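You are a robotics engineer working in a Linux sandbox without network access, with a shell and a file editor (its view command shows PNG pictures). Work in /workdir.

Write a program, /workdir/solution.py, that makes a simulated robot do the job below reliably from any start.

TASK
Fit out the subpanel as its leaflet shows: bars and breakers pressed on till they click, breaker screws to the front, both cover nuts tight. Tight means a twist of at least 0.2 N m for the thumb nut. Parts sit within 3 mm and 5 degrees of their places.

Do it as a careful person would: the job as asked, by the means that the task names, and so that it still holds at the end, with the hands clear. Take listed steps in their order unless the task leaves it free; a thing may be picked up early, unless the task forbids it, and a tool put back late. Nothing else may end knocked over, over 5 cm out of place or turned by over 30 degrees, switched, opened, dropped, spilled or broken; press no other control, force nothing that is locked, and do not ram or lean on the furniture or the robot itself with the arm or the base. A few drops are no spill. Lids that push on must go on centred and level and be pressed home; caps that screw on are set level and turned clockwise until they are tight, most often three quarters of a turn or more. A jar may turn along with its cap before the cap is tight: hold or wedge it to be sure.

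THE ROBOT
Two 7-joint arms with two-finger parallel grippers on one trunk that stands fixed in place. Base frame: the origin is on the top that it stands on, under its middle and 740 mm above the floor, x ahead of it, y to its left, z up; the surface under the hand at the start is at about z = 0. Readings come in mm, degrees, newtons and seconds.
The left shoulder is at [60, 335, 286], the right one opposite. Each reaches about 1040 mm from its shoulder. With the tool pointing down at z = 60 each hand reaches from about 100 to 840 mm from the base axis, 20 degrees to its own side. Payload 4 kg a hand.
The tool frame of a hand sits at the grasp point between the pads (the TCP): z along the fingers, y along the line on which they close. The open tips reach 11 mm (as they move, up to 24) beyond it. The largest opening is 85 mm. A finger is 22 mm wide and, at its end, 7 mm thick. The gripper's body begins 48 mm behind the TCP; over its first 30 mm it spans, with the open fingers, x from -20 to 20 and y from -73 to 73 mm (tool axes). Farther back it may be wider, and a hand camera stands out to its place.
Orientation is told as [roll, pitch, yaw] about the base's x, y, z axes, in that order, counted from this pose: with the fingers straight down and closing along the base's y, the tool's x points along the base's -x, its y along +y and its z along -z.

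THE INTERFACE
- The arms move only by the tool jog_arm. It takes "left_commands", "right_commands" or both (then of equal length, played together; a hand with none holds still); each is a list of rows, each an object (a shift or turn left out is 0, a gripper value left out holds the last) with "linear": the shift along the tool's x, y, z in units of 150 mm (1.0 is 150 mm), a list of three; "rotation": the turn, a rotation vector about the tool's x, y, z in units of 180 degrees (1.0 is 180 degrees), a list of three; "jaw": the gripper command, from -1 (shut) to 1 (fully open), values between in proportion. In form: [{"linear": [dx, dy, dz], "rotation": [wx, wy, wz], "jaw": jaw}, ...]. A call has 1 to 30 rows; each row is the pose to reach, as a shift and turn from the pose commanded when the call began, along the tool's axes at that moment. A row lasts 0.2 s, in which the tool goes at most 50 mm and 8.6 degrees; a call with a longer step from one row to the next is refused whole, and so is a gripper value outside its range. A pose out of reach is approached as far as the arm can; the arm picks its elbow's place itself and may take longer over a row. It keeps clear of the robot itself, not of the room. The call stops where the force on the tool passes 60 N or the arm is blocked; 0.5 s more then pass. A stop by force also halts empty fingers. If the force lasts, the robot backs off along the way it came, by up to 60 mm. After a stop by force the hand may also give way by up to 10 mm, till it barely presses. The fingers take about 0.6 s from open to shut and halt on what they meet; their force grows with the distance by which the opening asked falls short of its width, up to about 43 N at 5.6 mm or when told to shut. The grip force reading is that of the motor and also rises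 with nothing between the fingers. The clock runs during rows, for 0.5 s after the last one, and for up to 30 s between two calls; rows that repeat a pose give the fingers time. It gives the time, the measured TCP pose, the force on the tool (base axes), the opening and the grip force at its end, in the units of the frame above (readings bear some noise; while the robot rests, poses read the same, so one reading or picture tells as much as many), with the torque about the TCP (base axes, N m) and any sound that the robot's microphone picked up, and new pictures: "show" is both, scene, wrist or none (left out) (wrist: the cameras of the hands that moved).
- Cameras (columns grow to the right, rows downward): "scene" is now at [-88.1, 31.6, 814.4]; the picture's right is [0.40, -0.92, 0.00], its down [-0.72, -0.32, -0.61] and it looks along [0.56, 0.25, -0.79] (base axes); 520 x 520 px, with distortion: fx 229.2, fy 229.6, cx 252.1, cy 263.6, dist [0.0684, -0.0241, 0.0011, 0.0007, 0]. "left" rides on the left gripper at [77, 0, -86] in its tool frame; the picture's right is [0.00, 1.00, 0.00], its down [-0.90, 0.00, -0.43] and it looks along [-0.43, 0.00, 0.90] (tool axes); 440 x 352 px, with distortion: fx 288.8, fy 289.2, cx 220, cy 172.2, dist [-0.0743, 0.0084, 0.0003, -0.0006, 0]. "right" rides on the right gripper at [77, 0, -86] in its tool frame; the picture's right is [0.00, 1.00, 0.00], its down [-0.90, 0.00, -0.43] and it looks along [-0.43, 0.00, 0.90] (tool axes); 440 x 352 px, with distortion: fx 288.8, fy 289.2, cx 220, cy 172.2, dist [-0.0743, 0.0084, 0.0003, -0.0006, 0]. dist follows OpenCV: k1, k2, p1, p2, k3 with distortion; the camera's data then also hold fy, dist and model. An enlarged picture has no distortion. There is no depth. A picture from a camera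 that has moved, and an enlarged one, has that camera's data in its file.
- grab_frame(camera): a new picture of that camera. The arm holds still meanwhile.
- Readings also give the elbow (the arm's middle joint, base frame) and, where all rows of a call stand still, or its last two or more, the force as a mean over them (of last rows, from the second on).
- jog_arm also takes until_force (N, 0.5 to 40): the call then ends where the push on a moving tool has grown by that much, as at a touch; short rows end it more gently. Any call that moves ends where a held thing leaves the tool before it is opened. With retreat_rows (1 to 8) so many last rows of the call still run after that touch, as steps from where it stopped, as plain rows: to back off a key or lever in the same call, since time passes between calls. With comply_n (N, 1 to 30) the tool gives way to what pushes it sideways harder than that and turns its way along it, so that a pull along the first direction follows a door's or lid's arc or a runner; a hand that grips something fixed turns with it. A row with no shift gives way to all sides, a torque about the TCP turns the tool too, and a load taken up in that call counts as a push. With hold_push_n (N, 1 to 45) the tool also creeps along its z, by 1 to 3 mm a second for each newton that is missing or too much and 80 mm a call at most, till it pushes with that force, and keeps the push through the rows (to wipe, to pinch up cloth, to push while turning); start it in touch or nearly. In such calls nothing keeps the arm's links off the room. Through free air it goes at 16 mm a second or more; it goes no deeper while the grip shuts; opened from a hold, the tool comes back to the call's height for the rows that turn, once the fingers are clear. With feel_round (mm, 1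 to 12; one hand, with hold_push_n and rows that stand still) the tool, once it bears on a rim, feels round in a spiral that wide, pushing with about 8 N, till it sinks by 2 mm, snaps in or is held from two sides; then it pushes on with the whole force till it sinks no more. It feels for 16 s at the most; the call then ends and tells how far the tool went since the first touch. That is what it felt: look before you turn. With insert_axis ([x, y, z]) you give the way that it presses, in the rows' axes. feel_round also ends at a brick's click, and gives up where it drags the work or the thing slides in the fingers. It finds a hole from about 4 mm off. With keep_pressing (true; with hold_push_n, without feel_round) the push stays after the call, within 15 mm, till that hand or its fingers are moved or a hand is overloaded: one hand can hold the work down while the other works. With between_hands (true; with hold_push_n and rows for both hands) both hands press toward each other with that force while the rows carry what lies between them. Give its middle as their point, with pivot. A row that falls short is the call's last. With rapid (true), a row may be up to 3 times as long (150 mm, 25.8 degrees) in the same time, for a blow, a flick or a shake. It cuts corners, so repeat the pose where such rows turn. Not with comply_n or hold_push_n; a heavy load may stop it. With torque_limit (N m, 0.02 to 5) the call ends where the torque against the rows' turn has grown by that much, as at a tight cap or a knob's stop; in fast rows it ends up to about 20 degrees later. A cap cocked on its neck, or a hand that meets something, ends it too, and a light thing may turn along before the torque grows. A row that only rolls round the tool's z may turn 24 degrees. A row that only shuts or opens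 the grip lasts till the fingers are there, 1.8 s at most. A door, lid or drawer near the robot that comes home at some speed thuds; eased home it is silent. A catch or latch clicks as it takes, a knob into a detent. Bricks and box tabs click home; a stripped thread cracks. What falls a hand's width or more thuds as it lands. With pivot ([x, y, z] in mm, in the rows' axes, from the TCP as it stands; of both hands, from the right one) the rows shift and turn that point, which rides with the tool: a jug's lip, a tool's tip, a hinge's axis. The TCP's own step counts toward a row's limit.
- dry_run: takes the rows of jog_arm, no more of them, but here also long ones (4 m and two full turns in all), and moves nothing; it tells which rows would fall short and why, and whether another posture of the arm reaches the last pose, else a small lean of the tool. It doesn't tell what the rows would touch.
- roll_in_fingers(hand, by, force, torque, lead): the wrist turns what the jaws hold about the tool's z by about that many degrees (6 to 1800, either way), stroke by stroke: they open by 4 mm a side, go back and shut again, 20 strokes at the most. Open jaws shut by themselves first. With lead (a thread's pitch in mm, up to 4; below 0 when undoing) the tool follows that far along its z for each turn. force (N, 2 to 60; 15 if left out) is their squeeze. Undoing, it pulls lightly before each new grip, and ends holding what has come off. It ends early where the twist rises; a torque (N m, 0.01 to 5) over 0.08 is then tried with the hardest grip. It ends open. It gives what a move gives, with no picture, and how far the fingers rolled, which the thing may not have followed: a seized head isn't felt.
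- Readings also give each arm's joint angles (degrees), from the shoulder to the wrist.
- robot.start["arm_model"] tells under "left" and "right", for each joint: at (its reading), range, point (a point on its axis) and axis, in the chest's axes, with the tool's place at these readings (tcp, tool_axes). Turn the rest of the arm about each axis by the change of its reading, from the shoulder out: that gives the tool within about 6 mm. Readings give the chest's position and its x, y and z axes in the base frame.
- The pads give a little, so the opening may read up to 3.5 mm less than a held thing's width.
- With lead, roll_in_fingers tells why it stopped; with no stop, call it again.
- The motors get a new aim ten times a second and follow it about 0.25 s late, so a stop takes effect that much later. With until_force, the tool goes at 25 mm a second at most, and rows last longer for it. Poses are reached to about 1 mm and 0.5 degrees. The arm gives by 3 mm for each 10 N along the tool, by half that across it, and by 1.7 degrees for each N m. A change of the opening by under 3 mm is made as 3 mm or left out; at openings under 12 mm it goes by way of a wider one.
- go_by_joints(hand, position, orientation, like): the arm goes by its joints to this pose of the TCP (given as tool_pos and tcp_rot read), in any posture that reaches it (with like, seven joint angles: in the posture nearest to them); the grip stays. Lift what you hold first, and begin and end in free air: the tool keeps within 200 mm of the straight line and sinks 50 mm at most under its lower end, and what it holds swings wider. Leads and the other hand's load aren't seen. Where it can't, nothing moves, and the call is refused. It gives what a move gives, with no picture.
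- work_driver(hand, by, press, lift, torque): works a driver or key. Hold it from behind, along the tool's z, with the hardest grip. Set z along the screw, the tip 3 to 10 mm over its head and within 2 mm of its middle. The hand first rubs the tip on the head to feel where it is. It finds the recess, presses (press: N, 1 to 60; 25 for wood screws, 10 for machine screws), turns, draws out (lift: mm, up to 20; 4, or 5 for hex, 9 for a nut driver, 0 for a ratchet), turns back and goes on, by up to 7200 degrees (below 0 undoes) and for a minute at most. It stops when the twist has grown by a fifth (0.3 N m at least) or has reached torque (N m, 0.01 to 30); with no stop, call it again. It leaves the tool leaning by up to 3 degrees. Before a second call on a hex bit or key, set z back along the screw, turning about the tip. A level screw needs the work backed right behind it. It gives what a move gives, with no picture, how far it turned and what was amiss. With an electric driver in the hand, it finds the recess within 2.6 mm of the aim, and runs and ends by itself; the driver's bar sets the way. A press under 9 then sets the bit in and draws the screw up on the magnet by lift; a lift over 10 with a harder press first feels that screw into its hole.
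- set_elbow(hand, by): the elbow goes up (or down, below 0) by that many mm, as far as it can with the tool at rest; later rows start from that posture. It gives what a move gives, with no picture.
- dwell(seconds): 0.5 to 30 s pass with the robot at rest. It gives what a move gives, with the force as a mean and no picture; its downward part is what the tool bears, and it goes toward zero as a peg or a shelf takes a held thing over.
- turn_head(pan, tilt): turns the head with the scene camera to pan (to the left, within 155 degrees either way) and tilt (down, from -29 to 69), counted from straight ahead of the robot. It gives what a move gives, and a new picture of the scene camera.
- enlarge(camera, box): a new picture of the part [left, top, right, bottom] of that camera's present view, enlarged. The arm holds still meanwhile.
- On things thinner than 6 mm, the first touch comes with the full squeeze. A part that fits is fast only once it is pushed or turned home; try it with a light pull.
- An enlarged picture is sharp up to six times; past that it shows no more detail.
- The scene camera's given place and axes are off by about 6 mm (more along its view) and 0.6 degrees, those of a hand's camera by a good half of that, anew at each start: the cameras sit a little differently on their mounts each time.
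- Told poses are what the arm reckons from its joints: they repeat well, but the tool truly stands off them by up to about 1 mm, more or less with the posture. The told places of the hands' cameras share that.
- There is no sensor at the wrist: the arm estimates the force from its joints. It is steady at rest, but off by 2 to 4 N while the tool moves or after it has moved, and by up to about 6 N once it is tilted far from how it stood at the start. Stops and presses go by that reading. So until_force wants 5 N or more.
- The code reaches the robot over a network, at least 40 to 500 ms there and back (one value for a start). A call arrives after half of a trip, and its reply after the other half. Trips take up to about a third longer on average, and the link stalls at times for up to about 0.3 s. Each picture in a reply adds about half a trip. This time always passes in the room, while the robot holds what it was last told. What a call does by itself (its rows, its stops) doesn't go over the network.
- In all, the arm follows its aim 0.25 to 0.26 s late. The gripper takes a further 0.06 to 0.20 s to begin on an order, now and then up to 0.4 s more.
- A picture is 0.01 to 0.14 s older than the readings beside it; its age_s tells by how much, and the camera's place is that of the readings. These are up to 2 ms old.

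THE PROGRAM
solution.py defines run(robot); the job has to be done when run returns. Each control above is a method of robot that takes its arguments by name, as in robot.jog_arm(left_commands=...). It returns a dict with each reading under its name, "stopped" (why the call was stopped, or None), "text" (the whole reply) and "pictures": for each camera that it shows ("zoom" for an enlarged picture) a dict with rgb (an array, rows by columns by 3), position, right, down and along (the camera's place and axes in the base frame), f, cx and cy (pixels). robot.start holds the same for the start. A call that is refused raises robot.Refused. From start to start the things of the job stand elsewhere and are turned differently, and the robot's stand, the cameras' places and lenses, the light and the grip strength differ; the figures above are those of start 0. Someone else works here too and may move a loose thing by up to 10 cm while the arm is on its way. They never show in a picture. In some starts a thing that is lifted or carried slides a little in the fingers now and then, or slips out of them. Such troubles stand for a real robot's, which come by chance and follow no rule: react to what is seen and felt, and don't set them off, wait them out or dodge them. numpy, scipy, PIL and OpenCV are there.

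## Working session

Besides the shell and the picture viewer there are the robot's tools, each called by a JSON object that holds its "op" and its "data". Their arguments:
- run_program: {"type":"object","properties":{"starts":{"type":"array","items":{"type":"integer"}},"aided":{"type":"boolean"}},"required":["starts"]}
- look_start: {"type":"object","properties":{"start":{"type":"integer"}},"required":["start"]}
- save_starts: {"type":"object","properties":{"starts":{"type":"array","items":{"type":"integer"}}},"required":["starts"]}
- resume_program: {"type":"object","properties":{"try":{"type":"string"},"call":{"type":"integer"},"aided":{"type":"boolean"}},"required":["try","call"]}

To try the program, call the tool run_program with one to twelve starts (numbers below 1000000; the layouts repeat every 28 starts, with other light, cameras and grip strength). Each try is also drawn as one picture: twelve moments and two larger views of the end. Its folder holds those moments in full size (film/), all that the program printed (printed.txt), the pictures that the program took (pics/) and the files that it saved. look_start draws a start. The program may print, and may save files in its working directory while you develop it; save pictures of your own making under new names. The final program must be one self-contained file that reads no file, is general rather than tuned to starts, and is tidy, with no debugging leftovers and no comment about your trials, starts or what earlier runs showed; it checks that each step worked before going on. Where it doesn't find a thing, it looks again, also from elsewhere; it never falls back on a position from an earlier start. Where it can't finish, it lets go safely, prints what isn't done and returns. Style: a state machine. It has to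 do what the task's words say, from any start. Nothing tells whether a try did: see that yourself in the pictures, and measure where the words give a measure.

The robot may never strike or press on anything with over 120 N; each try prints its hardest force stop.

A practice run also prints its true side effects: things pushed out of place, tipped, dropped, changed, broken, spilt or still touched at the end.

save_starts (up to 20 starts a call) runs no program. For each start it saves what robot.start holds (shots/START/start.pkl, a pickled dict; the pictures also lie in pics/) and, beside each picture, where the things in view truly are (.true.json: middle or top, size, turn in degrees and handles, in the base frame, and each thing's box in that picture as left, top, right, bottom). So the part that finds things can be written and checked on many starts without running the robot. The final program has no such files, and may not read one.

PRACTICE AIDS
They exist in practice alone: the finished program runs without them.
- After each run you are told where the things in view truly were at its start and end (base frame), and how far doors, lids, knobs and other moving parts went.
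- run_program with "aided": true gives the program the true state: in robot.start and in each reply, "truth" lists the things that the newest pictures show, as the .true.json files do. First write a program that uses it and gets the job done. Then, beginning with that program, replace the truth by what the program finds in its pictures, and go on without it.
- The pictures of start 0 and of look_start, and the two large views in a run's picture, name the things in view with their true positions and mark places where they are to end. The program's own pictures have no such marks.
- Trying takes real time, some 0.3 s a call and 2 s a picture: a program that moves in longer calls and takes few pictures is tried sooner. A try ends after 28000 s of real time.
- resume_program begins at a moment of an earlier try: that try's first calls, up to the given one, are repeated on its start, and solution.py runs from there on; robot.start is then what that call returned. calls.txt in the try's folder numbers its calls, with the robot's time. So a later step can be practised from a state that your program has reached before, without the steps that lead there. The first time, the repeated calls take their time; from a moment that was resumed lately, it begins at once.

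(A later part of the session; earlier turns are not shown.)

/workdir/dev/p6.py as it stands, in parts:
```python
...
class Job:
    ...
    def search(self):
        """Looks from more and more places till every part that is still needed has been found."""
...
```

{"op": "run_program", "data": {"starts": [0,1,4,2,6,7,8,9]}}

```text
start 0: the program ran to its end; ended at 1797 s after 1022 calls; force stops 0; side effects: none; picture: runs/020_start0/film.png
truly, at the start (base frame, mm): cable grommet middle [610.0, 326.0, 14.0], turned 166.0 degrees; cable grommet middle [665.0, 412.0, 14.0], turned 178.0 degrees; cable grommet middle [610.0, 439.0, 14.0], turned -169.0 degrees; subpanel cover middle [249.0, 231.0, 12.0], turned -92.0 degrees; neutral bar middle [467.0, 355.0, 12.0], turned -176.0 degrees; ground bar middle [622.0, 373.0, 12.0], turned 175.0 degrees; main breaker middle [736.0, 127.0, 34.0], turned -177.0 degrees; red double breaker middle [835.0, 385.0, 34.0], turned -166.0 degrees; yellow breaker middle [912.0, 273.0, 34.0], turned 155.0 degrees; yellow breaker middle [727.0, 325.0, 34.0], turned -178.0 degrees; white breaker middle [978.0, 160.0, 34.0], turned 176.0 degrees; blue breaker middle [799.0, 250.0, 34.0], turned -174.0 degrees; white breaker middle [907.0, 392.0, 34.0], turned -171.0 degrees; yellow breaker middle [824.0, 123.0, 34.0], turned 163.0 degrees; blue breaker middle [979.0, 265.0, 34.0], turned 152.0 degrees; blue breaker middle [923.0, 104.0, 34.0], turned 149.0 degrees
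truly, at the end (base frame, mm): cable grommet middle [441.0, 304.0, 42.0], turned 0.0 degrees; cable grommet middle [551.0, 303.0, 42.0], turned -180.0 degrees; cable grommet middle [661.0, 304.0, 42.0], turned -180.0 degrees; subpanel cover middle [551.0, 215.0, 68.0], turned -180.0 degrees; neutral bar middle [615.0, 268.0, 34.0], turned 180.0 degrees; ground bar middle [485.0, 268.0, 34.0], turned 180.0 degrees; main breaker middle [664.0, 193.0, 48.0], turned 180.0 degrees; red double breaker middle [626.0, 193.0, 48.0], turned 180.0 degrees; yellow breaker middle [579.0, 193.0, 48.0], turned 180.0 degrees; yellow breaker middle [502.0, 193.0, 48.0], turned 180.0 degrees; white breaker middle [522.0, 193.0, 48.0], turned 180.0 degrees; blue breaker middle [541.0, 193.0, 48.0], turned 180.0 degrees; white breaker middle [560.0, 193.0, 48.0], turned 180.0 degrees; yellow breaker middle [598.0, 193.0, 48.0], turned 180.0 degrees; blue breaker middle [464.0, 193.0, 48.0], turned 180.0 degrees; blue breaker middle [483.0, 193.0, 48.0], turned 180.0 degrees
[step 18 call 505 view 101] Trouble in carry: stopped in row 4 (left hand): the held thing left the tool; the commanded pose is now the measured one
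[step 19 call 557 view 112] Trouble in verify: the nut isn't in its seat
[step 19 call 626 view 121] Trouble in insert: the nut won't go home
[step 19 call 705 view 130] Trouble in insert: the nut won't go home
[step 19 call 781 view 139] Trouble in insert: the nut won't go home
[step 19 call 851 view 148] Trouble in insert: the nut won't go home
[step 19 call 934 view 157] Trouble in insert: the nut won't go home
[step 19 call 1010 view 166] Trouble in insert: the nut won't go home
[step 19 call 1012 view 166] Trouble in set_down: stopped in row 8 (left hand): the held thing left the tool; the commanded pose is now the measured one
[step 19 call 1021 view 169] Trouble in choose: no nut was found that can be grasped
Not done: nut, nut
robot time 1797 real 1852 cpu 95 views 169 calls 1022

start 1: the program ran to its end; ended at 735 s after 442 calls; force stops 1, the hardest at 62 N; side effects: none; picture: runs/020_start1/film.png
truly, at the start (base frame, mm): cable grommet middle [704.0, 420.0, 14.0], turned -152.0 degrees; cable grommet middle [710.0, 363.0, 14.0], turned 177.0 degrees; cable grommet middle [530.0, 434.0, 14.0], turned -166.0 degrees; subpanel cover middle [237.0, 252.0, 12.0], turned -80.0 degrees; neutral bar middle [432.0, 329.0, 12.0], turned 178.0 degrees; ground bar middle [607.0, 341.0, 12.0], turned -175.0 degrees; main breaker middle [779.0, 113.0, 34.0], turned -172.0 degrees; red double breaker middle [848.0, 375.0, 34.0], turned 171.0 degrees; yellow breaker middle [914.0, 279.0, 34.0], turned -167.0 degrees; yellow breaker middle [766.0, 374.0, 34.0], turned -164.0 degrees; white breaker middle [963.0, 111.0, 34.0], turned -151.0 degrees; blue breaker middle [772.0, 255.0, 34.0], turned -157.0 degrees; white breaker middle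 [901.0, 377.0, 34.0], turned -177.0 degrees; yellow breaker middle [853.0, 154.0, 34.0], turned -172.0 degrees; blue breaker middle [975.0, 271.0, 34.0], turned 152.0 degrees; blue breaker middle [894.0, 136.0, 34.0], turned 179.0 degrees
truly, at the end (base frame, mm): cable grommet middle [550.0, 304.0, 42.0], turned 180.0 degrees; cable grommet middle [441.0, 303.0, 42.0], turned 180.0 degrees; cable grommet middle [660.0, 303.0, 42.0], turned 180.0 degrees; subpanel cover middle [237.0, 252.0, 12.0], turned -80.0 degrees; neutral bar middle [615.0, 268.0, 34.0], turned 180.0 degrees; ground bar middle [485.0, 268.0, 34.0], turned 180.0 degrees; main breaker middle [665.0, 193.0, 48.0], turned 180.0 degrees; red double breaker middle [626.0, 193.0, 48.0], turned 180.0 degrees; yellow breaker middle [914.0, 279.0, 34.0], turned -167.0 degrees; yellow breaker middle [598.0, 193.0, 48.0], turned 180.0 degrees; white breaker middle [522.0, 193.0, 48.0], turned 180.0 degrees; blue breaker middle [541.0, 193.0, 48.0], turned 180.0 degrees; white breaker middle [560.0, 193.0, 48.0], turned 180.0 degrees; yellow breaker middle [579.0, 193.0, 48.0], turned 180.0 degrees; blue breaker middle [975.0, 271.0, 34.0], turned 152.0 degrees; blue breaker middle [894.0, 136.0, 34.0], turned 179.0 degrees
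[step 6 call 173 view 39] Trouble in carry: stopped in row 5 (left hand): the held thing left the tool; the commanded pose is now the measured one
[step 6 call 227 view 46] Trouble in insert: stopped in row 2 (left hand): the force on the tool passed its limit at 62 N (the readings are from after the stop); the commanded pose is now the measured one
[step 13 call 408 view 77] Trouble in inspect: the arm fell short of its aim
[step 13 call 411 view 77] Trouble in inspect: the arm fell short of its aim
[step 13 call 414 view 77] Trouble in inspect: the arm fell short of its aim
[step 13 call 417 view 77] Trouble in inspect: the arm fell short of its aim
[step 13 call 420 view 77] Trouble in inspect: the arm fell short of its aim
[step 13 call 423 view 77] Trouble in inspect: the arm fell short of its aim
[step 13 call 426 view 77] Trouble in inspect: the arm fell short of its aim
[step 13 call 429 view 77] Trouble in inspect: the arm fell short of its aim
[step 13 call 432 view 77] Trouble in inspect: the arm fell short of its aim
[step 13 call 435 view 77] Trouble in inspect: the arm fell short of its aim
[step 13 call 438 view 77] Trouble in inspect: the arm fell short of its aim
[step 13 call 441 view 77] Trouble in inspect: the arm fell short of its aim
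Not done: yellow, blue, blue, yellow, blank, cover, nut, nut
robot time 735 real 727 cpu 79 views 77 calls 442

start 4: the program ran to its end; ended at 1274 s after 560 calls; force stops 0; side effects: none; picture: runs/020_start4/film.png
truly, at the start (base frame, mm): cable grommet middle [740.0, 348.0, 14.0], turned -172.0 degrees; cable grommet middle [639.0, 404.0, 14.0], turned 154.0 degrees; cable grommet middle [517.0, 431.0, 14.0], turned -158.0 degrees; subpanel cover middle [257.0, 259.0, 12.0], turned -96.0 degrees; neutral bar middle [463.0, 335.0, 12.0], turned -169.0 degrees; ground bar middle [597.0, 329.0, 12.0], turned 166.0 degrees; main breaker middle [735.0, 102.0, 34.0], turned 155.0 degrees; red double breaker middle [854.0, 373.0, 34.0], turned 166.0 degrees; yellow breaker middle [884.0, 255.0, 34.0], turned -179.0 degrees; yellow breaker middle [790.0, 354.0, 34.0], turned 168.0 degrees; white breaker middle [979.0, 101.0, 34.0], turned 164.0 degrees; blue breaker middle [796.0, 255.0, 34.0], turned -170.0 degrees; white breaker middle [924.0, 351.0, 34.0], turned 178.0 degrees; yellow breaker middle [842.0, 111.0, 34.0], turned -177.0 degrees; blue breaker middle [959.0, 197.0, 34.0], turned -166.0 degrees; blue breaker middle [914.0, 122.0, 34.0], turned -179.0 degrees
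truly, at the end (base frame, mm): cable grommet middle [440.0, 304.0, 42.0], turned -180.0 degrees; cable grommet middle [550.0, 303.0, 42.0], turned -180.0 degrees; cable grommet middle [660.0, 303.0, 42.0], turned -180.0 degrees; subpanel cover middle [551.0, 215.0, 68.0], turned -180.0 degrees; neutral bar middle [615.0, 268.0, 34.0], turned 180.0 degrees; ground bar middle [485.0, 268.0, 34.0], turned 0.0 degrees; main breaker middle [664.0, 193.0, 48.0], turned 180.0 degrees; red double breaker middle [626.0, 193.0, 48.0], turned -180.0 degrees; yellow breaker middle [502.0, 193.0, 48.0], turned -180.0 degrees; yellow breaker middle [598.0, 193.0, 48.0], turned 180.0 degrees; white breaker middle [521.0, 193.0, 48.0], turned 180.0 degrees; blue breaker middle [540.0, 193.0, 48.0], turned 180.0 degrees; white breaker middle [560.0, 193.0, 48.0], turned -180.0 degrees; yellow breaker middle [579.0, 193.0, 48.0], turned -180.0 degrees; blue breaker middle [464.0, 193.0, 48.0], turned 180.0 degrees; blue breaker middle [483.0, 193.0, 48.0], turned -180.0 degrees
The subpanel is fitted out.
robot time 1274 real 1156 cpu 81 views 112 calls 560

start 2: the program ran to its end; ended at 957 s after 598 calls; force stops 0; side effects: none; picture: runs/020_start2/film.png
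truly, at the start (base frame, mm): cable grommet middle [774.0, 348.0, 14.0], turned -150.0 degrees; cable grommet middle [621.0, 425.0, 14.0], turned -175.0 degrees; cable grommet middle [551.0, 409.0, 14.0], turned -153.0 degrees; subpanel cover middle [251.0, 256.0, 12.0], turned -84.0 degrees; neutral bar middle [488.0, 328.0, 12.0], turned 164.0 degrees; ground bar middle [616.0, 351.0, 12.0], turned 173.0 degrees; main breaker middle [737.0, 108.0, 34.0], turned -178.0 degrees; red double breaker middle [837.0, 378.0, 34.0], turned -166.0 degrees; yellow breaker middle [920.0, 250.0, 34.0], turned 175.0 degrees; yellow breaker middle [729.0, 379.0, 34.0], turned -178.0 degrees; white breaker middle [1021.0, 228.0, 34.0], turned -165.0 degrees; blue breaker middle [764.0, 266.0, 34.0], turned -170.0 degrees; white breaker middle [918.0, 353.0, 34.0], turned 171.0 degrees; yellow breaker middle [822.0, 163.0, 34.0], turned 172.0 degrees; blue breaker middle [1011.0, 135.0, 34.0], turned -150.0 degrees; blue breaker middle [953.0, 125.0, 34.0], turned -179.0 degrees
truly, at the end (base frame, mm): cable grommet middle [441.0, 303.0, 42.0], turned -180.0 degrees; cable grommet middle [550.0, 303.0, 42.0], turned -180.0 degrees; cable grommet middle [661.0, 303.0, 42.0], turned 180.0 degrees; subpanel cover middle [251.0, 256.0, 12.0], turned -84.0 degrees; neutral bar middle [615.0, 268.0, 34.0], turned 0.0 degrees; ground bar middle [485.0, 268.0, 34.0], turned -180.0 degrees; main breaker middle [664.0, 193.0, 48.0], turned 180.0 degrees; red double breaker middle [626.0, 193.0, 48.0], turned 180.0 degrees; yellow breaker middle [502.0, 193.0, 48.0], turned -180.0 degrees; yellow breaker middle [598.0, 193.0, 48.0], turned 180.0 degrees; white breaker middle [522.0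, 193.0, 48.0], turned 180.0 degrees; blue breaker middle [541.0, 193.0, 48.0], turned 180.0 degrees; white breaker middle [560.0, 193.0, 48.0], turned -180.0 degrees; yellow breaker middle [579.0, 193.0, 48.0], turned 180.0 degrees; blue breaker middle [464.0, 193.0, 48.0], turned 180.0 degrees; blue breaker middle [483.0, 193.0, 48.0], turned 180.0 degrees
[step 15 call 464 view 89] Trouble in carry: stopped in row 5 (left hand): the held thing left the tool; the commanded pose is now the measured one
[step 15 call 470 view 90] Trouble in search: the arm fell short of its aim
[step 17 call 564 view 105] Trouble in inspect: the arm fell short of its aim
[step 17 call 567 view 105] Trouble in inspect: the arm fell short of its aim
[step 17 call 570 view 105] Trouble in inspect: the arm fell short of its aim
[step 17 call 573 view 105] Trouble in inspect: the arm fell short of its aim
[step 17 call 576 view 105] Trouble in inspect: the arm fell short of its aim
[step 17 call 579 view 105] Trouble in inspect: the arm fell short of its aim
[step 17 call 582 view 105] Trouble in inspect: the arm fell short of its aim
[step 17 call 585 view 105] Trouble in inspect: the arm fell short of its aim
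[step 17 call 588 view 105] Trouble in inspect: the arm fell short of its aim
[step 17 call 591 view 105] Trouble in inspect: the arm fell short of its aim
[step 17 call 594 view 105] Trouble in inspect: the arm fell short of its aim
[step 17 call 597 view 105] Trouble in inspect: the arm fell short of its aim
Not done: blank, cover, nut, nut
robot time 957 real 917 cpu 102 views 105 calls 598

start 6: the program ran to its end; ended at 687 s after 455 calls; force stops 1, the hardest at 67 N; side effects: none; picture: runs/020_start6/film.png
truly, at the start (base frame, mm): cable grommet middle [686.0, 392.0, 14.0], turned 174.0 degrees; cable grommet middle [612.0, 408.0, 14.0], turned -166.0 degrees; cable grommet middle [482.0, 421.0, 14.0], turned -158.0 degrees; subpanel cover middle [244.0, 269.0, 12.0], turned -92.0 degrees; neutral bar middle [428.0, 364.0, 12.0], turned 179.0 degrees; ground bar middle [594.0, 355.0, 12.0], turned -177.0 degrees; main breaker middle [735.0, 255.0, 34.0], turned 179.0 degrees; red double breaker middle [845.0, 362.0, 34.0], turned -168.0 degrees; yellow breaker middle [892.0, 252.0, 34.0], turned -169.0 degrees; yellow breaker middle [760.0, 371.0, 34.0], turned 177.0 degrees; white breaker middle [1004.0, 167.0, 34.0], turned -161.0 degrees; blue breaker middle [802.0, 215.0, 34.0], turned -178.0 degrees; white breaker middle [903.0, 373.0, 34.0], turned 174.0 degrees; yellow breaker middle [870.0, 148.0, 34.0], turned -176.0 degrees; blue breaker middle [1006.0, 268.0, 34.0], turned -162.0 degrees; blue breaker middle [951.0, 182.0, 34.0], turned 179.0 degrees
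truly, at the end (base frame, mm): cable grommet middle [441.0, 304.0, 42.0], turned 180.0 degrees; cable grommet middle [551.0, 304.0, 42.0], turned 180.0 degrees; cable grommet middle [661.0, 303.0, 42.0], turned -180.0 degrees; subpanel cover middle [244.0, 269.0, 12.0], turned -92.0 degrees; neutral bar middle [615.0, 268.0, 34.0], turned -180.0 degrees; ground bar middle [485.0, 268.0, 34.0], turned -180.0 degrees; main breaker middle [664.0, 193.0, 48.0], turned 180.0 degrees; red double breaker middle [626.0, 193.0, 48.0], turned 180.0 degrees; yellow breaker middle [502.0, 193.0, 48.0], turned 180.0 degrees; yellow breaker middle [598.0, 193.0, 48.0], turned 180.0 degrees; white breaker middle [522.0, 193.0, 48.0], turned 180.0 degrees; blue breaker middle [541.0, 193.0, 48.0], turned 180.0 degrees; white breaker middle [560.0, 193.0, 48.0], turned 180.0 degrees; yellow breaker middle [579.0, 193.0, 48.0], turned 180.0 degrees; blue breaker middle [1006.0, 268.0, 34.0], turned -162.0 degrees; blue breaker middle [483.0, 193.0, 48.0], turned 180.0 degrees
[step 13 call 344 view 68] Trouble in insert: stopped in row 10 (left hand): the force on the tool passed its limit at 67 N (the readings are from after the stop); the commanded pose is now the measured one
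[step 15 call 421 view 79] Trouble in inspect: the arm fell short of its aim
[step 15 call 424 view 79] Trouble in inspect: the arm fell short of its aim
[step 15 call 427 view 79] Trouble in inspect: the arm fell short of its aim
[step 15 call 430 view 79] Trouble in inspect: the arm fell short of its aim
[step 15 call 433 view 79] Trouble in inspect: the arm fell short of its aim
[step 15 call 436 view 79] Trouble in inspect: the arm fell short of its aim
[step 15 call 439 view 79] Trouble in inspect: the arm fell short of its aim
[step 15 call 442 view 79] Trouble in inspect: the arm fell short of its aim
[step 15 call 445 view 79] Trouble in inspect: the arm fell short of its aim
[step 15 call 448 view 79] Trouble in inspect: the arm fell short of its aim
[step 15 call 451 view 79] Trouble in inspect: the arm fell short of its aim
[step 15 call 454 view 79] Trouble in inspect: the arm fell short of its aim
Not done: blue, yellow, blank, cover, nut, nut
robot time 687 real 681 cpu 76 views 79 calls 455

start 7: the program ran to its end; ended at 679 s after 321 calls; force stops 0; side effects: subpanel neutral on the floor; picture: runs/020_start7/film.png
truly, at the start (base frame, mm): cable grommet middle [690.0, 419.0, 14.0], turned -175.0 degrees; cable grommet middle [525.0, 440.0, 14.0], turned 177.0 degrees; cable grommet middle [621.0, 432.0, 14.0], turned -147.0 degrees; subpanel cover middle [226.0, 261.0, 12.0], turned -87.0 degrees; neutral bar middle [484.0, 358.0, 12.0], turned -173.0 degrees; ground bar middle [638.0, 349.0, 12.0], turned -160.0 degrees; main breaker middle [798.0, 152.0, 34.0], turned -174.0 degrees; red double breaker middle [854.0, 379.0, 34.0], turned 170.0 degrees; yellow breaker middle [901.0, 274.0, 34.0], turned -174.0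 degrees; yellow breaker middle [762.0, 400.0, 34.0], turned -160.0 degrees; white breaker middle [964.0, 142.0, 34.0], turned -176.0 degrees; blue breaker middle [772.0, 249.0, 34.0], turned -164.0 degrees; white breaker middle [912.0, 379.0, 34.0], turned 176.0 degrees; yellow breaker middle [860.0, 163.0, 34.0], turned 178.0 degrees; blue breaker middle [1000.0, 245.0, 34.0], turned 165.0 degrees; blue breaker middle [909.0, 174.0, 34.0], turned -180.0 degrees
truly, at the end (base frame, mm): cable grommet middle [440.0, 304.0, 42.0], turned -180.0 degrees; cable grommet middle [661.0, 303.0, 42.0], turned 180.0 degrees; cable grommet middle [550.0, 304.0, 42.0], turned -180.0 degrees; subpanel cover middle [226.0, 261.0, 12.0], turned -87.0 degrees; neutral bar middle [642.0, 1003.0, -732.0], turned -122.0 degrees; ground bar middle [638.0, 349.0, 12.0], turned -160.0 degrees; main breaker middle [798.0, 152.0, 34.0], turned -174.0 degrees; red double breaker middle [854.0, 379.0, 34.0], turned 170.0 degrees; yellow breaker middle [901.0, 274.0, 34.0], turned -174.0 degrees; yellow breaker middle [762.0, 400.0, 34.0], turned -160.0 degrees; white breaker middle [964.0, 142.0, 34.0], turned -176.0 degrees; blue breaker middle [772.0, 249.0, 34.0], turned -164.0 degrees; white breaker middle [912.0, 379.0, 34.0], turned 176.0 degrees; yellow breaker middle [860.0, 163.0, 34.0], turned 178.0 degrees; blue breaker middle [1000.0, 245.0, 34.0], turned 165.0 degrees; blue breaker middle [909.0, 174.0, 34.0], turned -180.0 degrees
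[step 4 call 123 view 27] Trouble in carry: stopped in row 6 (left hand): the held thing left the tool; the commanded pose is now the measured one
[step 4 call 320 view 65] Trouble in choose: no neutral bar was found that can be grasped
Not done: neutral bar, ground bar, main, red, yellow, yellow, white, blue, white, yellow, blue, blue, yellow, blank, cover, nut, nut
robot time 679 real 670 cpu 126 views 65 calls 321

start 8: the program ran to its end; ended at 1509 s after 803 calls; force stops 0; side effects: subpanel nut1 on the floor; picture: runs/020_start8/film.png
truly, at the start (base frame, mm): cable grommet middle [699.0, 352.0, 14.0], turned -144.0 degrees; cable grommet middle [656.0, 406.0, 14.0], turned -158.0 degrees; cable grommet middle [532.0, 435.0, 14.0], turned -169.0 degrees; subpanel cover middle [269.0, 269.0, 12.0], turned -94.0 degrees; neutral bar middle [467.0, 330.0, 12.0], turned 177.0 degrees; ground bar middle [596.0, 325.0, 12.0], turned 167.0 degrees; main breaker middle [793.0, 152.0, 34.0], turned -171.0 degrees; red double breaker middle [857.0, 381.0, 34.0], turned 171.0 degrees; yellow breaker middle [910.0, 269.0, 34.0], turned -177.0 degrees; yellow breaker middle [799.0, 356.0, 34.0], turned -180.0 degrees; white breaker middle [1007.0, 253.0, 34.0], turned 173.0 degrees; blue breaker middle [751.0, 263.0, 34.0], turned -175.0 degrees; white breaker middle [931.0, 400.0, 34.0], turned -178.0 degrees; yellow breaker middle [865.0, 152.0, 34.0], turned 165.0 degrees; blue breaker middle [958.0, 275.0, 34.0], turned -174.0 degrees; blue breaker middle [920.0, 164.0, 34.0], turned 175.0 degrees
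truly, at the end (base frame, mm): cable grommet middle [440.0, 303.0, 42.0], turned 180.0 degrees; cable grommet middle [551.0, 303.0, 42.0], turned -180.0 degrees; cable grommet middle [660.0, 303.0, 42.0], turned -180.0 degrees; subpanel cover middle [550.0, 214.0, 68.0], turned 180.0 degrees; neutral bar middle [615.0, 268.0, 34.0], turned 180.0 degrees; ground bar middle [485.0, 268.0, 34.0], turned 180.0 degrees; main breaker middle [664.0, 193.0, 48.0], turned 180.0 degrees; red double breaker middle [626.0, 193.0, 48.0], turned 180.0 degrees; yellow breaker middle [502.0, 193.0, 48.0], turned 180.0 degrees; yellow breaker middle [598.0, 193.0, 48.0], turned 180.0 degrees; white breaker middle [522.0, 193.0, 48.0], turned 180.0 degrees; blue breaker middle [541.0, 193.0, 48.0], turned 180.0 degrees; white breaker middle [560.0, 193.0, 48.0], turned 180.0 degrees; yellow breaker middle [579.0, 193.0, 48.0], turned 180.0 degrees; blue breaker middle [464.0, 193.0, 48.0], turned 180.0 degrees; blue breaker middle [483.0, 193.0, 48.0], turned 180.0 degrees
[step 19 call 525 view 106] Trouble in tighten: the nut didn't come tight
[step 20 call 647 view 135] Trouble in choose: no nut was found that can be grasped
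[step 20 call 725 view 161] Trouble in choose: no nut was found that can be grasped
[step 20 call 802 view 187] Trouble in choose: no nut was found that can be grasped
Not done: nut
robot time 1509 real 1362 cpu 120 views 187 calls 803

start 9: the program crashed; ended at 1196 s after 671 calls; force stops 0; side effects: none; picture: runs/020_start9/film.png
truly, at the start (base frame, mm): cable grommet middle [699.0, 400.0, 14.0], turned -161.0 degrees; cable grommet middle [700.0, 361.0, 14.0], turned 174.0 degrees; cable grommet middle [617.0, 431.0, 14.0], turned -153.0 degrees; subpanel cover middle [268.0, 271.0, 12.0], turned -96.0 degrees; neutral bar middle [460.0, 327.0, 12.0], turned 177.0 degrees; ground bar middle [605.0, 340.0, 12.0], turned -171.0 degrees; main breaker middle [782.0, 160.0, 34.0], turned 174.0 degrees; red double breaker middle [842.0, 362.0, 34.0], turned 166.0 degrees; yellow breaker middle [908.0, 246.0, 34.0], turned 169.0 degrees; yellow breaker middle [753.0, 373.0, 34.0], turned -161.0 degrees; white breaker middle [1019.0, 201.0, 34.0], turned -162.0 degrees; blue breaker middle [761.0, 278.0, 34.0], turned -148.0 degrees; white breaker middle [901.0, 362.0, 34.0], turned -178.0 degrees; yellow breaker middle [859.0, 167.0, 34.0], turned -176.0 degrees; blue breaker middle [958.0, 263.0, 34.0], turned -175.0 degrees; blue breaker middle [925.0, 150.0, 34.0], turned 179.0 degrees
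truly, at the end (base frame, mm): cable grommet middle [441.0, 303.0, 42.0], turned -180.0 degrees; cable grommet middle [660.0, 303.0, 42.0], turned -180.0 degrees; subpanel cover middle [268.0, 271.0, 12.0], turned -96.0 degrees; neutral bar middle [615.0, 268.0, 34.0], turned 180.0 degrees; ground bar middle [485.0, 268.0, 34.0], turned -180.0 degrees; main breaker middle [665.0, 193.0, 48.0], turned 180.0 degrees; red double breaker middle [626.0, 193.0, 48.0], turned 180.0 degrees; yellow breaker middle [598.0, 193.0, 48.0], turned 180.0 degrees; blue breaker middle [541.0, 193.0, 48.0], turned 180.0 degrees; white breaker middle [560.0, 193.0, 48.0], turned 180.0 degrees; yellow breaker middle [579.0, 193.0, 48.0], turned 180.0 degrees; blue breaker middle [464.0, 193.0, 48.0], turned 180.0 degrees; blue breaker middle [483.0, 193.0, 48.0], turned 180.0 degrees; yellow breaker middle [445.0, 193.0, 48.0], turned 180.0 degrees; blank filler middle [426.0, 193.0, 43.0], turned 180.0 degrees; thumb nut middle [466.0, 414.0, 8.0], turned 161.0 degrees
[step 5 call 155 view 35] Trouble in carry: stopped in row 4 (left hand): the held thing left the tool; the commanded pose is now the measured one
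[step 10 call 384 view 68] Trouble in insert: the white won't go home
[step 14 call 510 view 90] Trouble in carry: stopped in row 4 (left hand): the held thing left the tool; the commanded pose is now the measured one
[step 18 call 670 view 116] Trouble in inspect: stopped in row 11 (left hand): the arm was blocked (forearm on something outside); the commanded pose is now the measured one
robot time 1195 real 1110 cpu 90 views 116 calls 670
Traceback (most recent call last):
  File "solution.py", line 1619, in run
    try: Job(robot).run()
         ~~~~~~~~~~~~~~^^
  File "solution.py", line 1206, in run
    state = state()
  File "solution.py", line 1609, in g
    try: r=f(self)
           ~^^^^^^
  File "solution.py", line 1337, in inspect
    self.travel(part.pose @ self.move.grasp, FULL_OPENING)
    ~~~~~~~~~~~^^^^^^^^^^^^^^^^^^^^^^^^^^^^^^^^^^^^^^^^^^^
  File "solution.py", line 1234, in travel
    arm.lift_elbow()
    ~~~~~~~~~~~~~~^^
  File "solution.py", line 793, in lift_elbow
    self.call('set_elbow', hand='left', by=float(max(sag, 10)))
    ~~~~~~~~~^^^^^^^^^^^^^^^^^^^^^^^^^^^^^^^^^^^^^^^^^^^^^^^^^^
  File "solution.py", line 1565, in call
    r=_call(self,name,**k); DEV.calls+=1; y=self.reply; DEV.t=y['time']
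  File "solution.py", line 702, in call
    self.note(getattr(self.robot, name)(**arguments))
              ~~~~~~~~~~~~~~~~~~~~~~~~~^^^^^^^^^^^^^
Refused: 445.97824362035965 is not a number from -400 to 400
```

```bash
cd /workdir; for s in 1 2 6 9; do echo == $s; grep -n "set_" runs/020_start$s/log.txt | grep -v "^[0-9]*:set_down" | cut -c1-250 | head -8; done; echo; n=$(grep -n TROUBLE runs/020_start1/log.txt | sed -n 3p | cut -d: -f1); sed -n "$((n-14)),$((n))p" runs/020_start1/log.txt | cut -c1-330
```

```text
== 1
6:   6 t=13 set_ p=[445.5 404.  336.8] s=21 l=[ 0. -0.] e=[ 0.8 -0.5 -0.1] F=[-1.2 -1.2  0.6] w=85.3 g=0.0 j=[-41, 15, -39, 87, 9, 81, -20]  
28:   22 t=43 set_ p=[572.9 173.4 195.1] s=-60 l=[-0. -0.] e=[ 0.4  0.2 -0.2] F=[-1.   0.1  0.8] w=85.3 g=0.1 j=[6, 37, -19, 76, 12, 68, 34]  
413:   234 t=416 set_ p=[672.1  92.8 119.2] s=90 l=[15. -0.] e=[-0.5  1.3 -0.1] F=[-0.7 -1.7  0.3] w=56.3 g=0.0 j=[32, 64, 17, 36, -1, 87, -114]  stops so far: 1, the hardest at 62 N
663:   369 t=632 set_ p=[952.5 109.1 115.6] s=7 l=[  6. -55.] e=[ 0.   0.2 -0.2] F=[-3.  -0.9 -0.3] w=84.7 g=0.0 j=[26, 72, 15, 42, 37, 23, -63]  stops so far: 1, the hardest at 62 N
692:   385 t=664 set_ p=[724.7 367.  117.5] s=-0 l=[-0. -0.] e=[0.  0.4 0.4] F=[-0.4  0.   0.7] w=85.3 g=0.1 j=[2, 59, 16, 46, 166, -77, -170]  stops so far: 1, the hardest at 62 N
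701:   392 t=675 set_ p=[725.1 366.1 159.3] s=-1 l=[-0. -0.] e=[0.5 0.2 0.9] F=[-0.8 -0.1  0.8] w=44.1 g=47.6 j=[0, 57, 10, 41, 171, -82, -172]  stops so far: 1, the hardest at 62 N
706:   395 t=679 set_ p=[517.2 193.3 158.9] s=-0 l=[-0. -0.] e=[0.1 0.3 0.7] F=[ 0.3 -0.8  0.6] w=44.1 g=47.4 j=[43, 35, 42, 95, 153, -60, -173]  stops so far: 1, the hardest at 62 N
726:   406 t=696 set_ p=[517.3 192.9 117.3] s=-0 l=[-0. -0.] e=[ 0.1 -0.1 -0. ] F=[-0.1 -0.7  0.7] w=52.8 g=0.1 j=[42, 39, 40, 98, 150, -54, -170]  stops so far: 1, the hardest at 62 N
== 2
18:   18 t=34 set_ p=[578.3 209.6 159.5] s=-0 l=[-0. -0.] e=[-0.1 -0.4  0.3] F=[ 3.  -0.4 -0.3] w=85.1 g=0.2 j=[3, 39, -17, 81, 12, 62, -22]  
28:   22 t=40 set_ p=[571.1 167.9 195.5] s=-60 l=[-0. -0.] e=[ 0.6 -0.7  0.2] F=[2.7 1.5 0.5] w=85.1 g=0.1 j=[8, 37, -18, 77, 11, 68, 34]  
215:   123 t=224 set_ p=[516.  387.5 134.1] s=-135 l=[-7.  7.] e=[ 0.2 -0.5  0.2] F=[ 5.  -1.2 -3.1] w=8.9 g=47.7 j=[-22, 38, -17, 89, 5, 62, 140]  
418:   244 t=404 set_ p=[834.  376.5 158.9] s=14 l=[  4. -20.] e=[-0.   0.1 -1.6] F=[ 3.7 -0.6 -2.5] w=44.0 g=47.5 j=[3, 59, 16, 41, -12, 61, -7]  
607:   345 t=554 set_ p=[1011.5  223.5  113.9] s=14 l=[ 15. -58.] e=[ 0.2 -0.4 -0.7] F=[ 3.1 -1.7  1.9] w=84.7 g=0.0 j=[18, 80, 20, 28, 31, 25, -61]  
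620:   354 t=569 set_ p=[718.1 384.4 156.9] s=-0 l=[ -1. -60.] e=[ 0.7  0.9 -0.3] F=[ 1.6 -3.3 -1.2] w=44.0 g=47.4 j=[1, 41, 14, 117, 20, -41, -19]  
740:   418 t=677 set_ p=[724.9 366.4 117.4] s=-0 l=[-0.  0.] e=[-0.2 -0.1  0.2] F=[ 2.7 -0.9  0.3] w=84.7 g=0.0 j=[-8, 60, -14, 44, 12, 77, -2]  
780:   440 t=712 set_ p=[998.3 132.7 119.9] s=7 l=[  9. -70.] e=[0.1 0.6 0.6] F=[-0.5 -1.   1.7] w=84.7 g=0.0 j=[23, 78, 12, 40, 91, 21, -113]  
== 6
6:   6 t=12 set_ p=[390.  491.3 315.4] s=30 l=[0. 0.] e=[-0.1  0.3 -0.6] F=[-1.4 -0.3  0.9] w=85.3 g=0.0 j=[-64, 13, -47, 94, 10, 77, -15]  
19:   19 t=37 set_ p=[580.4 214.7 160. ] s=0 l=[ 0. -0.] e=[0.1 0.1 0.6] F=[-1.3  1.   0.2] w=85.3 g=0.2 j=[3, 39, -16, 80, 11, 62, -21]  
29:   23 t=42 set_ p=[574.2 174.1 196. ] s=-60 l=[-0. -0.] e=[0.8 0.5 0.5] F=[-1.9  1.1 -1.5] w=85.3 g=0.1 j=[6, 37, -18, 76, 12, 68, 34]  
431:   239 t=375 set_ p=[890.1 373.1 119.7] s=-7 l=[ -3. -30.] e=[-0.1  0.2  0.2] F=[-1.8 -0.2  1.4] w=85.3 g=0.2 j=[-10, 65, -14, 41, 9, 46, 9]  
521:   289 t=450 set_ p=[719.5 370.4 157.6] s=-23 l=[-21. -51.] e=[-0.2 -0.1 -0.8] F=[-3.3 -2.6 -0.2] w=47.6 g=48.8 j=[-27, 43, -13, 106, 68, -28, -32]  
537:   297 t=467 set_ p=[725.  366.1 116.9] s=-1 l=[ 0. -0.] e=[ 0.3  0.3 -0.2] F=[-1.8  0.7  1.3] w=85.3 g=0.0 j=[3, 59, 18, 46, 164, -77, -169]  
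547:   305 t=479 set_ p=[725.2 365.4 159.1] s=-1 l=[-0.  0.] e=[ 0.3 -0.1  0.7] F=[-3.  -1.  -1.1] w=44.0 g=48.8 j=[1, 58, 14, 40, 168, -83, -171]  
552:   308 t=483 set_ p=[517.1 192.9 159.1] s=-0 l=[ 0. -0.] e=[ 0.1 -0.1  0.8] F=[-2.7  0.9 -1.4] w=44.0 g=48.4 j=[45, 36, 45, 94, 151, -61, -171]  
== 9
6:   6 t=13 set_ p=[465.9 552.9 302.2] s=41 l=[ 0. -0.] e=[ 0.2 -0.4  0.3] F=[-0.1 -0.2  0.8] w=85.1 g=0.0 j=[-47, 24, -28, 80, 11, 79, -22]  
28:   22 t=46 set_ p=[572.3 173.3 196.3] s=-60 l=[-0. -0.] e=[ 0.4 -0.2  1. ] F=[0.2 0.4 1.8] w=85.1 g=0.0 j=[6, 38, -20, 76, 13, 68, 33]  
785:   446 t=793 set_ p=[717.3 371.8 157.3] s=-22 l=[-21. -51.] e=[-0.6  0.4 -0.1] F=[-0.4 -2.3  0.6] w=47.6 g=36.5 j=[-25, 42, -10, 106, 67, -30, -33]  
801:   454 t=811 set_ p=[723.7 368.2 117.5] s=0 l=[-0. -0.] e=[-0.3  0.5  0.3] F=[-0.3 -0.5  0.4] w=85.1 g=0.0 j=[2, 59, 15, 46, 167, -76, -171]  
810:   461 t=824 set_ p=[723.9 367.4 158.9] s=0 l=[-0. -0.] e=[-0.2  0.5  0.2] F=[ 0.9 -0.1 -1.1] w=43.9 g=36.4 j=[4, 58, 24, 42, 159, -83, -168]  
815:   464 t=828 set_ p=[517.2 193.6 159. ] s=0 l=[-0. -0.] e=[0.3 0.7 0.3] F=[-0.6 -1.   0.1] w=43.9 g=36.7 j=[43, 35, 42, 94, 154, -60, -173]  
838:   478 t=851 set_ p=[517.1 193.1 117.3] s=0 l=[-0. -0.] e=[0.1 0.3 0. ] F=[ 0.2 -0.8  0.1] w=53.1 g=0.0 j=[41, 39, 40, 97, 150, -55, -171]  
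846:   481 t=858 set_ p=[895.9 248.1 119.4] s=-10 l=[ -5. -30.] e=[ 0.4  0.  -0. ] F=[-0.3 -1.5  0.7] w=85.1 g=0.1 j=[9, 65, 14, 40, 160, -47, -166]  

   400 t=687 jog_5T p=[517.2 193.3  79.7] s=-0 l=[-0. -0.] e=[0. 0. 0.] F=[-1.6 -1.5  1.2] w=44.1 g=47.3 j=[48, 47, 52, 100, 135, -56, -158] TOUCH stops so far: 1, the hardest at 62 N
   401 t=689 jog_6 p=[517.6 193.1  79.5] s=-0 l=[-0.  0.] e=[-0.5  0.1  7.8] F=[-8.3  0.2 16.1] w=44.1 g=47.9 j=[48, 48, 52, 99, 135, -56, -158]  stops so far: 1, the hardest at 62 N
   402 t=691 jog_6 p=[517.2 193.   78.7] s=-0 l=[-0. -0.] e=[-1.8  0.3 15. ] F=[-16.1   0.9  33.7] w=44.1 g=48.2 j=[48, 48, 53, 100, 135, -56, -158]  heard: snap | stops so far: 1, the hardest at 62 N
     end [-0.1 -0.6 -0.5][-0.1  0.  -0.1]
release [white #12] t=691 effort=4
   403 t=692 jog_2 p=[517.1 193.   78.7] s=-0 l=[-0. -0.] e=[-0.1  0.   0. ] F=[-1.7 -1.2  1.1] w=44.1 g=47.3 j=[48, 48, 53, 100, 135, -56, -158]  stops so far: 1, the hardest at 62 N
   404 t=694 jog_2 p=[517.1 193.   78.6] s=-0 l=[-0. -0.] e=[-0.1  0.  -0.1] F=[-1.9 -1.2  0.7] w=52.8 g=0.0 j=[48, 48, 53, 100, 135, -56, -158]  stops so far: 1, the hardest at 62 N
   405 t=695 jog_3 p=[516.9 193.3 117.4] s=-0 l=[-0. -0.] e=[-0.3  0.3  0.1] F=[-0.5 -0.6  0.3] w=52.8 g=0.1 j=[50, 44, 56, 98, 138, -61, -160]  stops so far: 1, the hardest at 62 N
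choose [yellow #13] t=695 effort=0
     plan fit yellow [913.7 278.5  -0.7] yaw 12 w 44/58 spin 12 lean [  6.7 -29.2] to [501.9 193.2]
inspect [yellow #13] t=695 effort=1
   406 t=696 set_ p=[517.3 192.9 117.3] s=-0 l=[-0. -0.] e=[ 0.1 -0.1 -0. ] F=[-0.1 -0.7  0.7] w=52.8 g=0.1 j=[42, 39, 40, 98, 150, -54, -170]  stops so far: 1, the hardest at 62 N
   407 t=700 jog_13 p=[877.8 270.6 119.1] s=12 l=[  6. -27.] e=[-23.9  -4.8  -0.5] F=[-1.7 -1.7  0.2] w=84.7 g=0.0 j=[27, 81, 94, 42, 92, -71, -176]  left hand out of reach, approached as far as the arm can: row 12 (row 12: joint 7 at its end (1 is at the shoulder); short by 25.0 mm and 2.0 degrees) | stops so far: 1, the hardes
   408 t=701 jog_2 p=[879.8 270.1 119.4] s=11 l=[  6. -28.] e=[-21.9  -5.3  -0.2] F=[-1.8 -1.2 -0.3] w=84.7 g=0.0 j=[27, 81, 96, 42, 90, -72, -175]  left hand out of reach, approached as far as the arm can: row 1 (row 1: joint 7 at its end (1 is at the shoulder); short by 22.0 mm and 2.0 degrees) | stops so far: 1, the hardest a
  TROUBLE the arm fell short of its aim
```

```bash
cd /workdir; python - <<'E'
import re,numpy as np
for s in (1,6,9,4):
    print('==',s); rows=[]
    st=''
    for l in open(f'runs/020_start{s}/log.txt'):
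        if not l.startswith(' '): st=l.split()[0]
        m=re.search(r'^\s+(\d+) t=.*p=\[([^\]]*)\] s=(\S+) l=\[([^\]]*)\].*j=(\[[^\]]*\])',l)
        if m and st=='inspect': rows.append(f'{m.group(1)} p={[int(float(v)) for v in m.group(2).split()]} s={m.group(3)} l={m.group(4)} {m.group(5)}')
    print('\n'.join(rows[:30][::2] if s!=4 else rows[::4]))
E
```

```text
== 1
38 p=[529, 433, 117] s=14 l=-0. -0. [-15, 35, -3, 96, 2, 49, -3]
81 p=[709, 362, 117] s=-4 l= 0. -0. [-5, 56, -6, 51, 5, 73, 4]
108 p=[432, 360, 117] s=90 l=-0. -0. [9, 24, 19, 117, -13, 40, -72]
131 p=[606, 341, 116] s=4 l=0. 0. [-2, 42, -2, 80, 1, 57, -4]
146 p=[602, 367, 117] s=-0 l= 0. -0. [-5, 42, -2, 81, 2, 57, 3]
177 p=[770, 107, 118] s=2 l=  0. -15. [21, 60, 3, 44, 3, 62, -23]
234 p=[672, 92, 119] s=90 l=15. -0. [32, 64, 17, 36, -1, 87, -114]
260 p=[844, 376, 118] s=-11 l= -4. -20. [-10, 64, -14, 40, 8, 58, 13]
305 p=[842, 152, 119] s=8 l=  3. -25. [17, 64, 1, 40, 11, 54, -29]
345 p=[766, 252, 117] s=22 l= 2. -4. [7, 64, -1, 34, 3, 78, -30]
382 p=[720, 370, 115] s=-23 l=-21. -51. [-8, 47, 14, 107, 62, -46, -36]
406 p=[517, 192, 117] s=-0 l=-0. -0. [42, 39, 40, 98, 150, -54, -170]
408 p=[879, 270, 119] s=11 l=  6. -28. [27, 81, 96, 42, 90, -72, -175]
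410 p=[881, 270, 119] s=11 l=  6. -28. [26, 80, 92, 42, 93, -70, -175]
412 p=[882, 270, 119] s=11 l=  6. -28. [27, 80, 89, 42, 96, -69, -175]
== 6
39 p=[483, 422, 117] s=21 l= 0. -0. [-13, 30, 0, 105, 0, 45, -9]
83 p=[686, 392, 117] s=-6 l=0. 0. [-8, 54, -6, 57, 6, 70, 9]
125 p=[592, 354, 117] s=3 l=-0.  0. [-5, 41, -4, 84, 3, 56, -2]
172 p=[840, 362, 119] s=12 l=  4. -20. [0, 62, 2, 42, 2, 57, -12]
215 p=[857, 146, 119] s=4 l=  2. -30. [18, 62, 5, 46, 9, 44, -26]
259 p=[795, 215, 117] s=1 l=  0. -10. [8, 65, -5, 33, 6, 73, -13]
294 p=[719, 370, 116] s=-23 l=-22. -51. [-25, 48, -10, 106, 60, -33, -23]
320 p=[516, 192, 117] s=-1 l=-0. -0. [37, 37, 32, 97, 156, -52, -175]
350 p=[751, 277, 119] s=-1 l= -1. -30. [30, 51, 45, 86, 118, -34, -139]
352 p=[758, 276, 117] s=-1 l=-0. -5. [12, 61, 23, 43, 159, -74, -175]
377 p=[942, 180, 117] s=-1 l= -1. -40. [24, 73, 49, 36, 129, -42, -174]
395 p=[724, 366, 116] s=-0 l= 0. -0. [12, 63, 48, 46, 138, -83, -159]
420 p=[932, 255, 116] s=15 l= 15. -50. [38, 86, 88, 56, 92, -38, -175]
422 p=[934, 256, 117] s=15 l= 16. -50. [37, 85, 85, 56, 96, -36, -176]
424 p=[939, 254, 117] s=15 l= 15. -52. [37, 86, 86, 56, 94, -35, -175]
== 9
38 p=[616, 431, 118] s=27 l=-0. -0. [-12, 44, -2, 76, 1, 59, -18]
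84 p=[698, 400, 116] s=19 l=-0.  0. [-7, 55, -1, 53, 0, 72, -13]
111 p=[460, 358, 117] s=90 l=-0. -0. [10, 28, 19, 112, -13, 43, -73]
133 p=[606, 340, 118] s=9 l=-1.  5. [-2, 46, -1, 74, 0, 66, -8]
148 p=[601, 367, 117] s=0 l=-0.  0. [-6, 42, -3, 81, 2, 57, 2]
182 p=[780, 159, 118] s=-5 l= -1. -10. [14, 64, -1, 35, 3, 71, -9]
269 p=[748, 372, 117] s=19 l= 1. -4. [-2, 59, 4, 45, -3, 72, -15]
314 p=[888, 361, 119] s=2 l=  1. -30. [-4, 63, -5, 44, 6, 44, -2]
391 p=[742, 367, 117] s=0 l=-0.  0. [-4, 63, -2, 37, 2, 81, 2]
415 p=[756, 275, 118] s=31 l= 3. -4. [7, 61, 6, 40, -2, 74, -36]
451 p=[718, 371, 115] s=-22 l=-21. -51. [-23, 47, -7, 107, 60, -34, -24]
478 p=[517, 193, 117] s=0 l=-0. -0. [41, 39, 40, 97, 150, -55, -171]
502 p=[917, 150, 118] s=-1 l= -0. -40. [30, 72, 54, 44, 124, -41, -173]
516 p=[917, 144, 117] s=-3 l= -2. -40. [28, 70, 45, 44, 133, -38, -173]
534 p=[723, 367, 116] s=0 l=-0.  0. [10, 62, 42, 46, 143, -82, -161]
== 4
41 p=[516, 431, 116] s=21 l= 0. -0. [-11, 34, 3, 98, -2, 48, -7]
121 p=[476, 368, 118] s=0 l=-0. 10. [-5, 34, -1, 97, 1, 58, 4]
160 p=[600, 368, 117] s=45 l=-0.  0. [14, 44, 32, 83, -25, 60, -22]
244 p=[830, 110, 120] s=3 l=  1. -25. [22, 63, 8, 42, 3, 53, -24]
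320 p=[717, 368, 117] s=1 l=  0. -50. [-4, 42, 1, 112, 10, -25, -7]
380 p=[950, 196, 117] s=14 l= 12. -48. [21, 70, 18, 42, 21, 28, -50]
434 p=[714, 387, 118] s=-0 l= -0. -70. [14, 58, 32, 122, -166, 70, 152]
481 p=[227, 251, 118] s=84 l=35. -4. [52, 26, -10, 133, -151, -56, 10]
```

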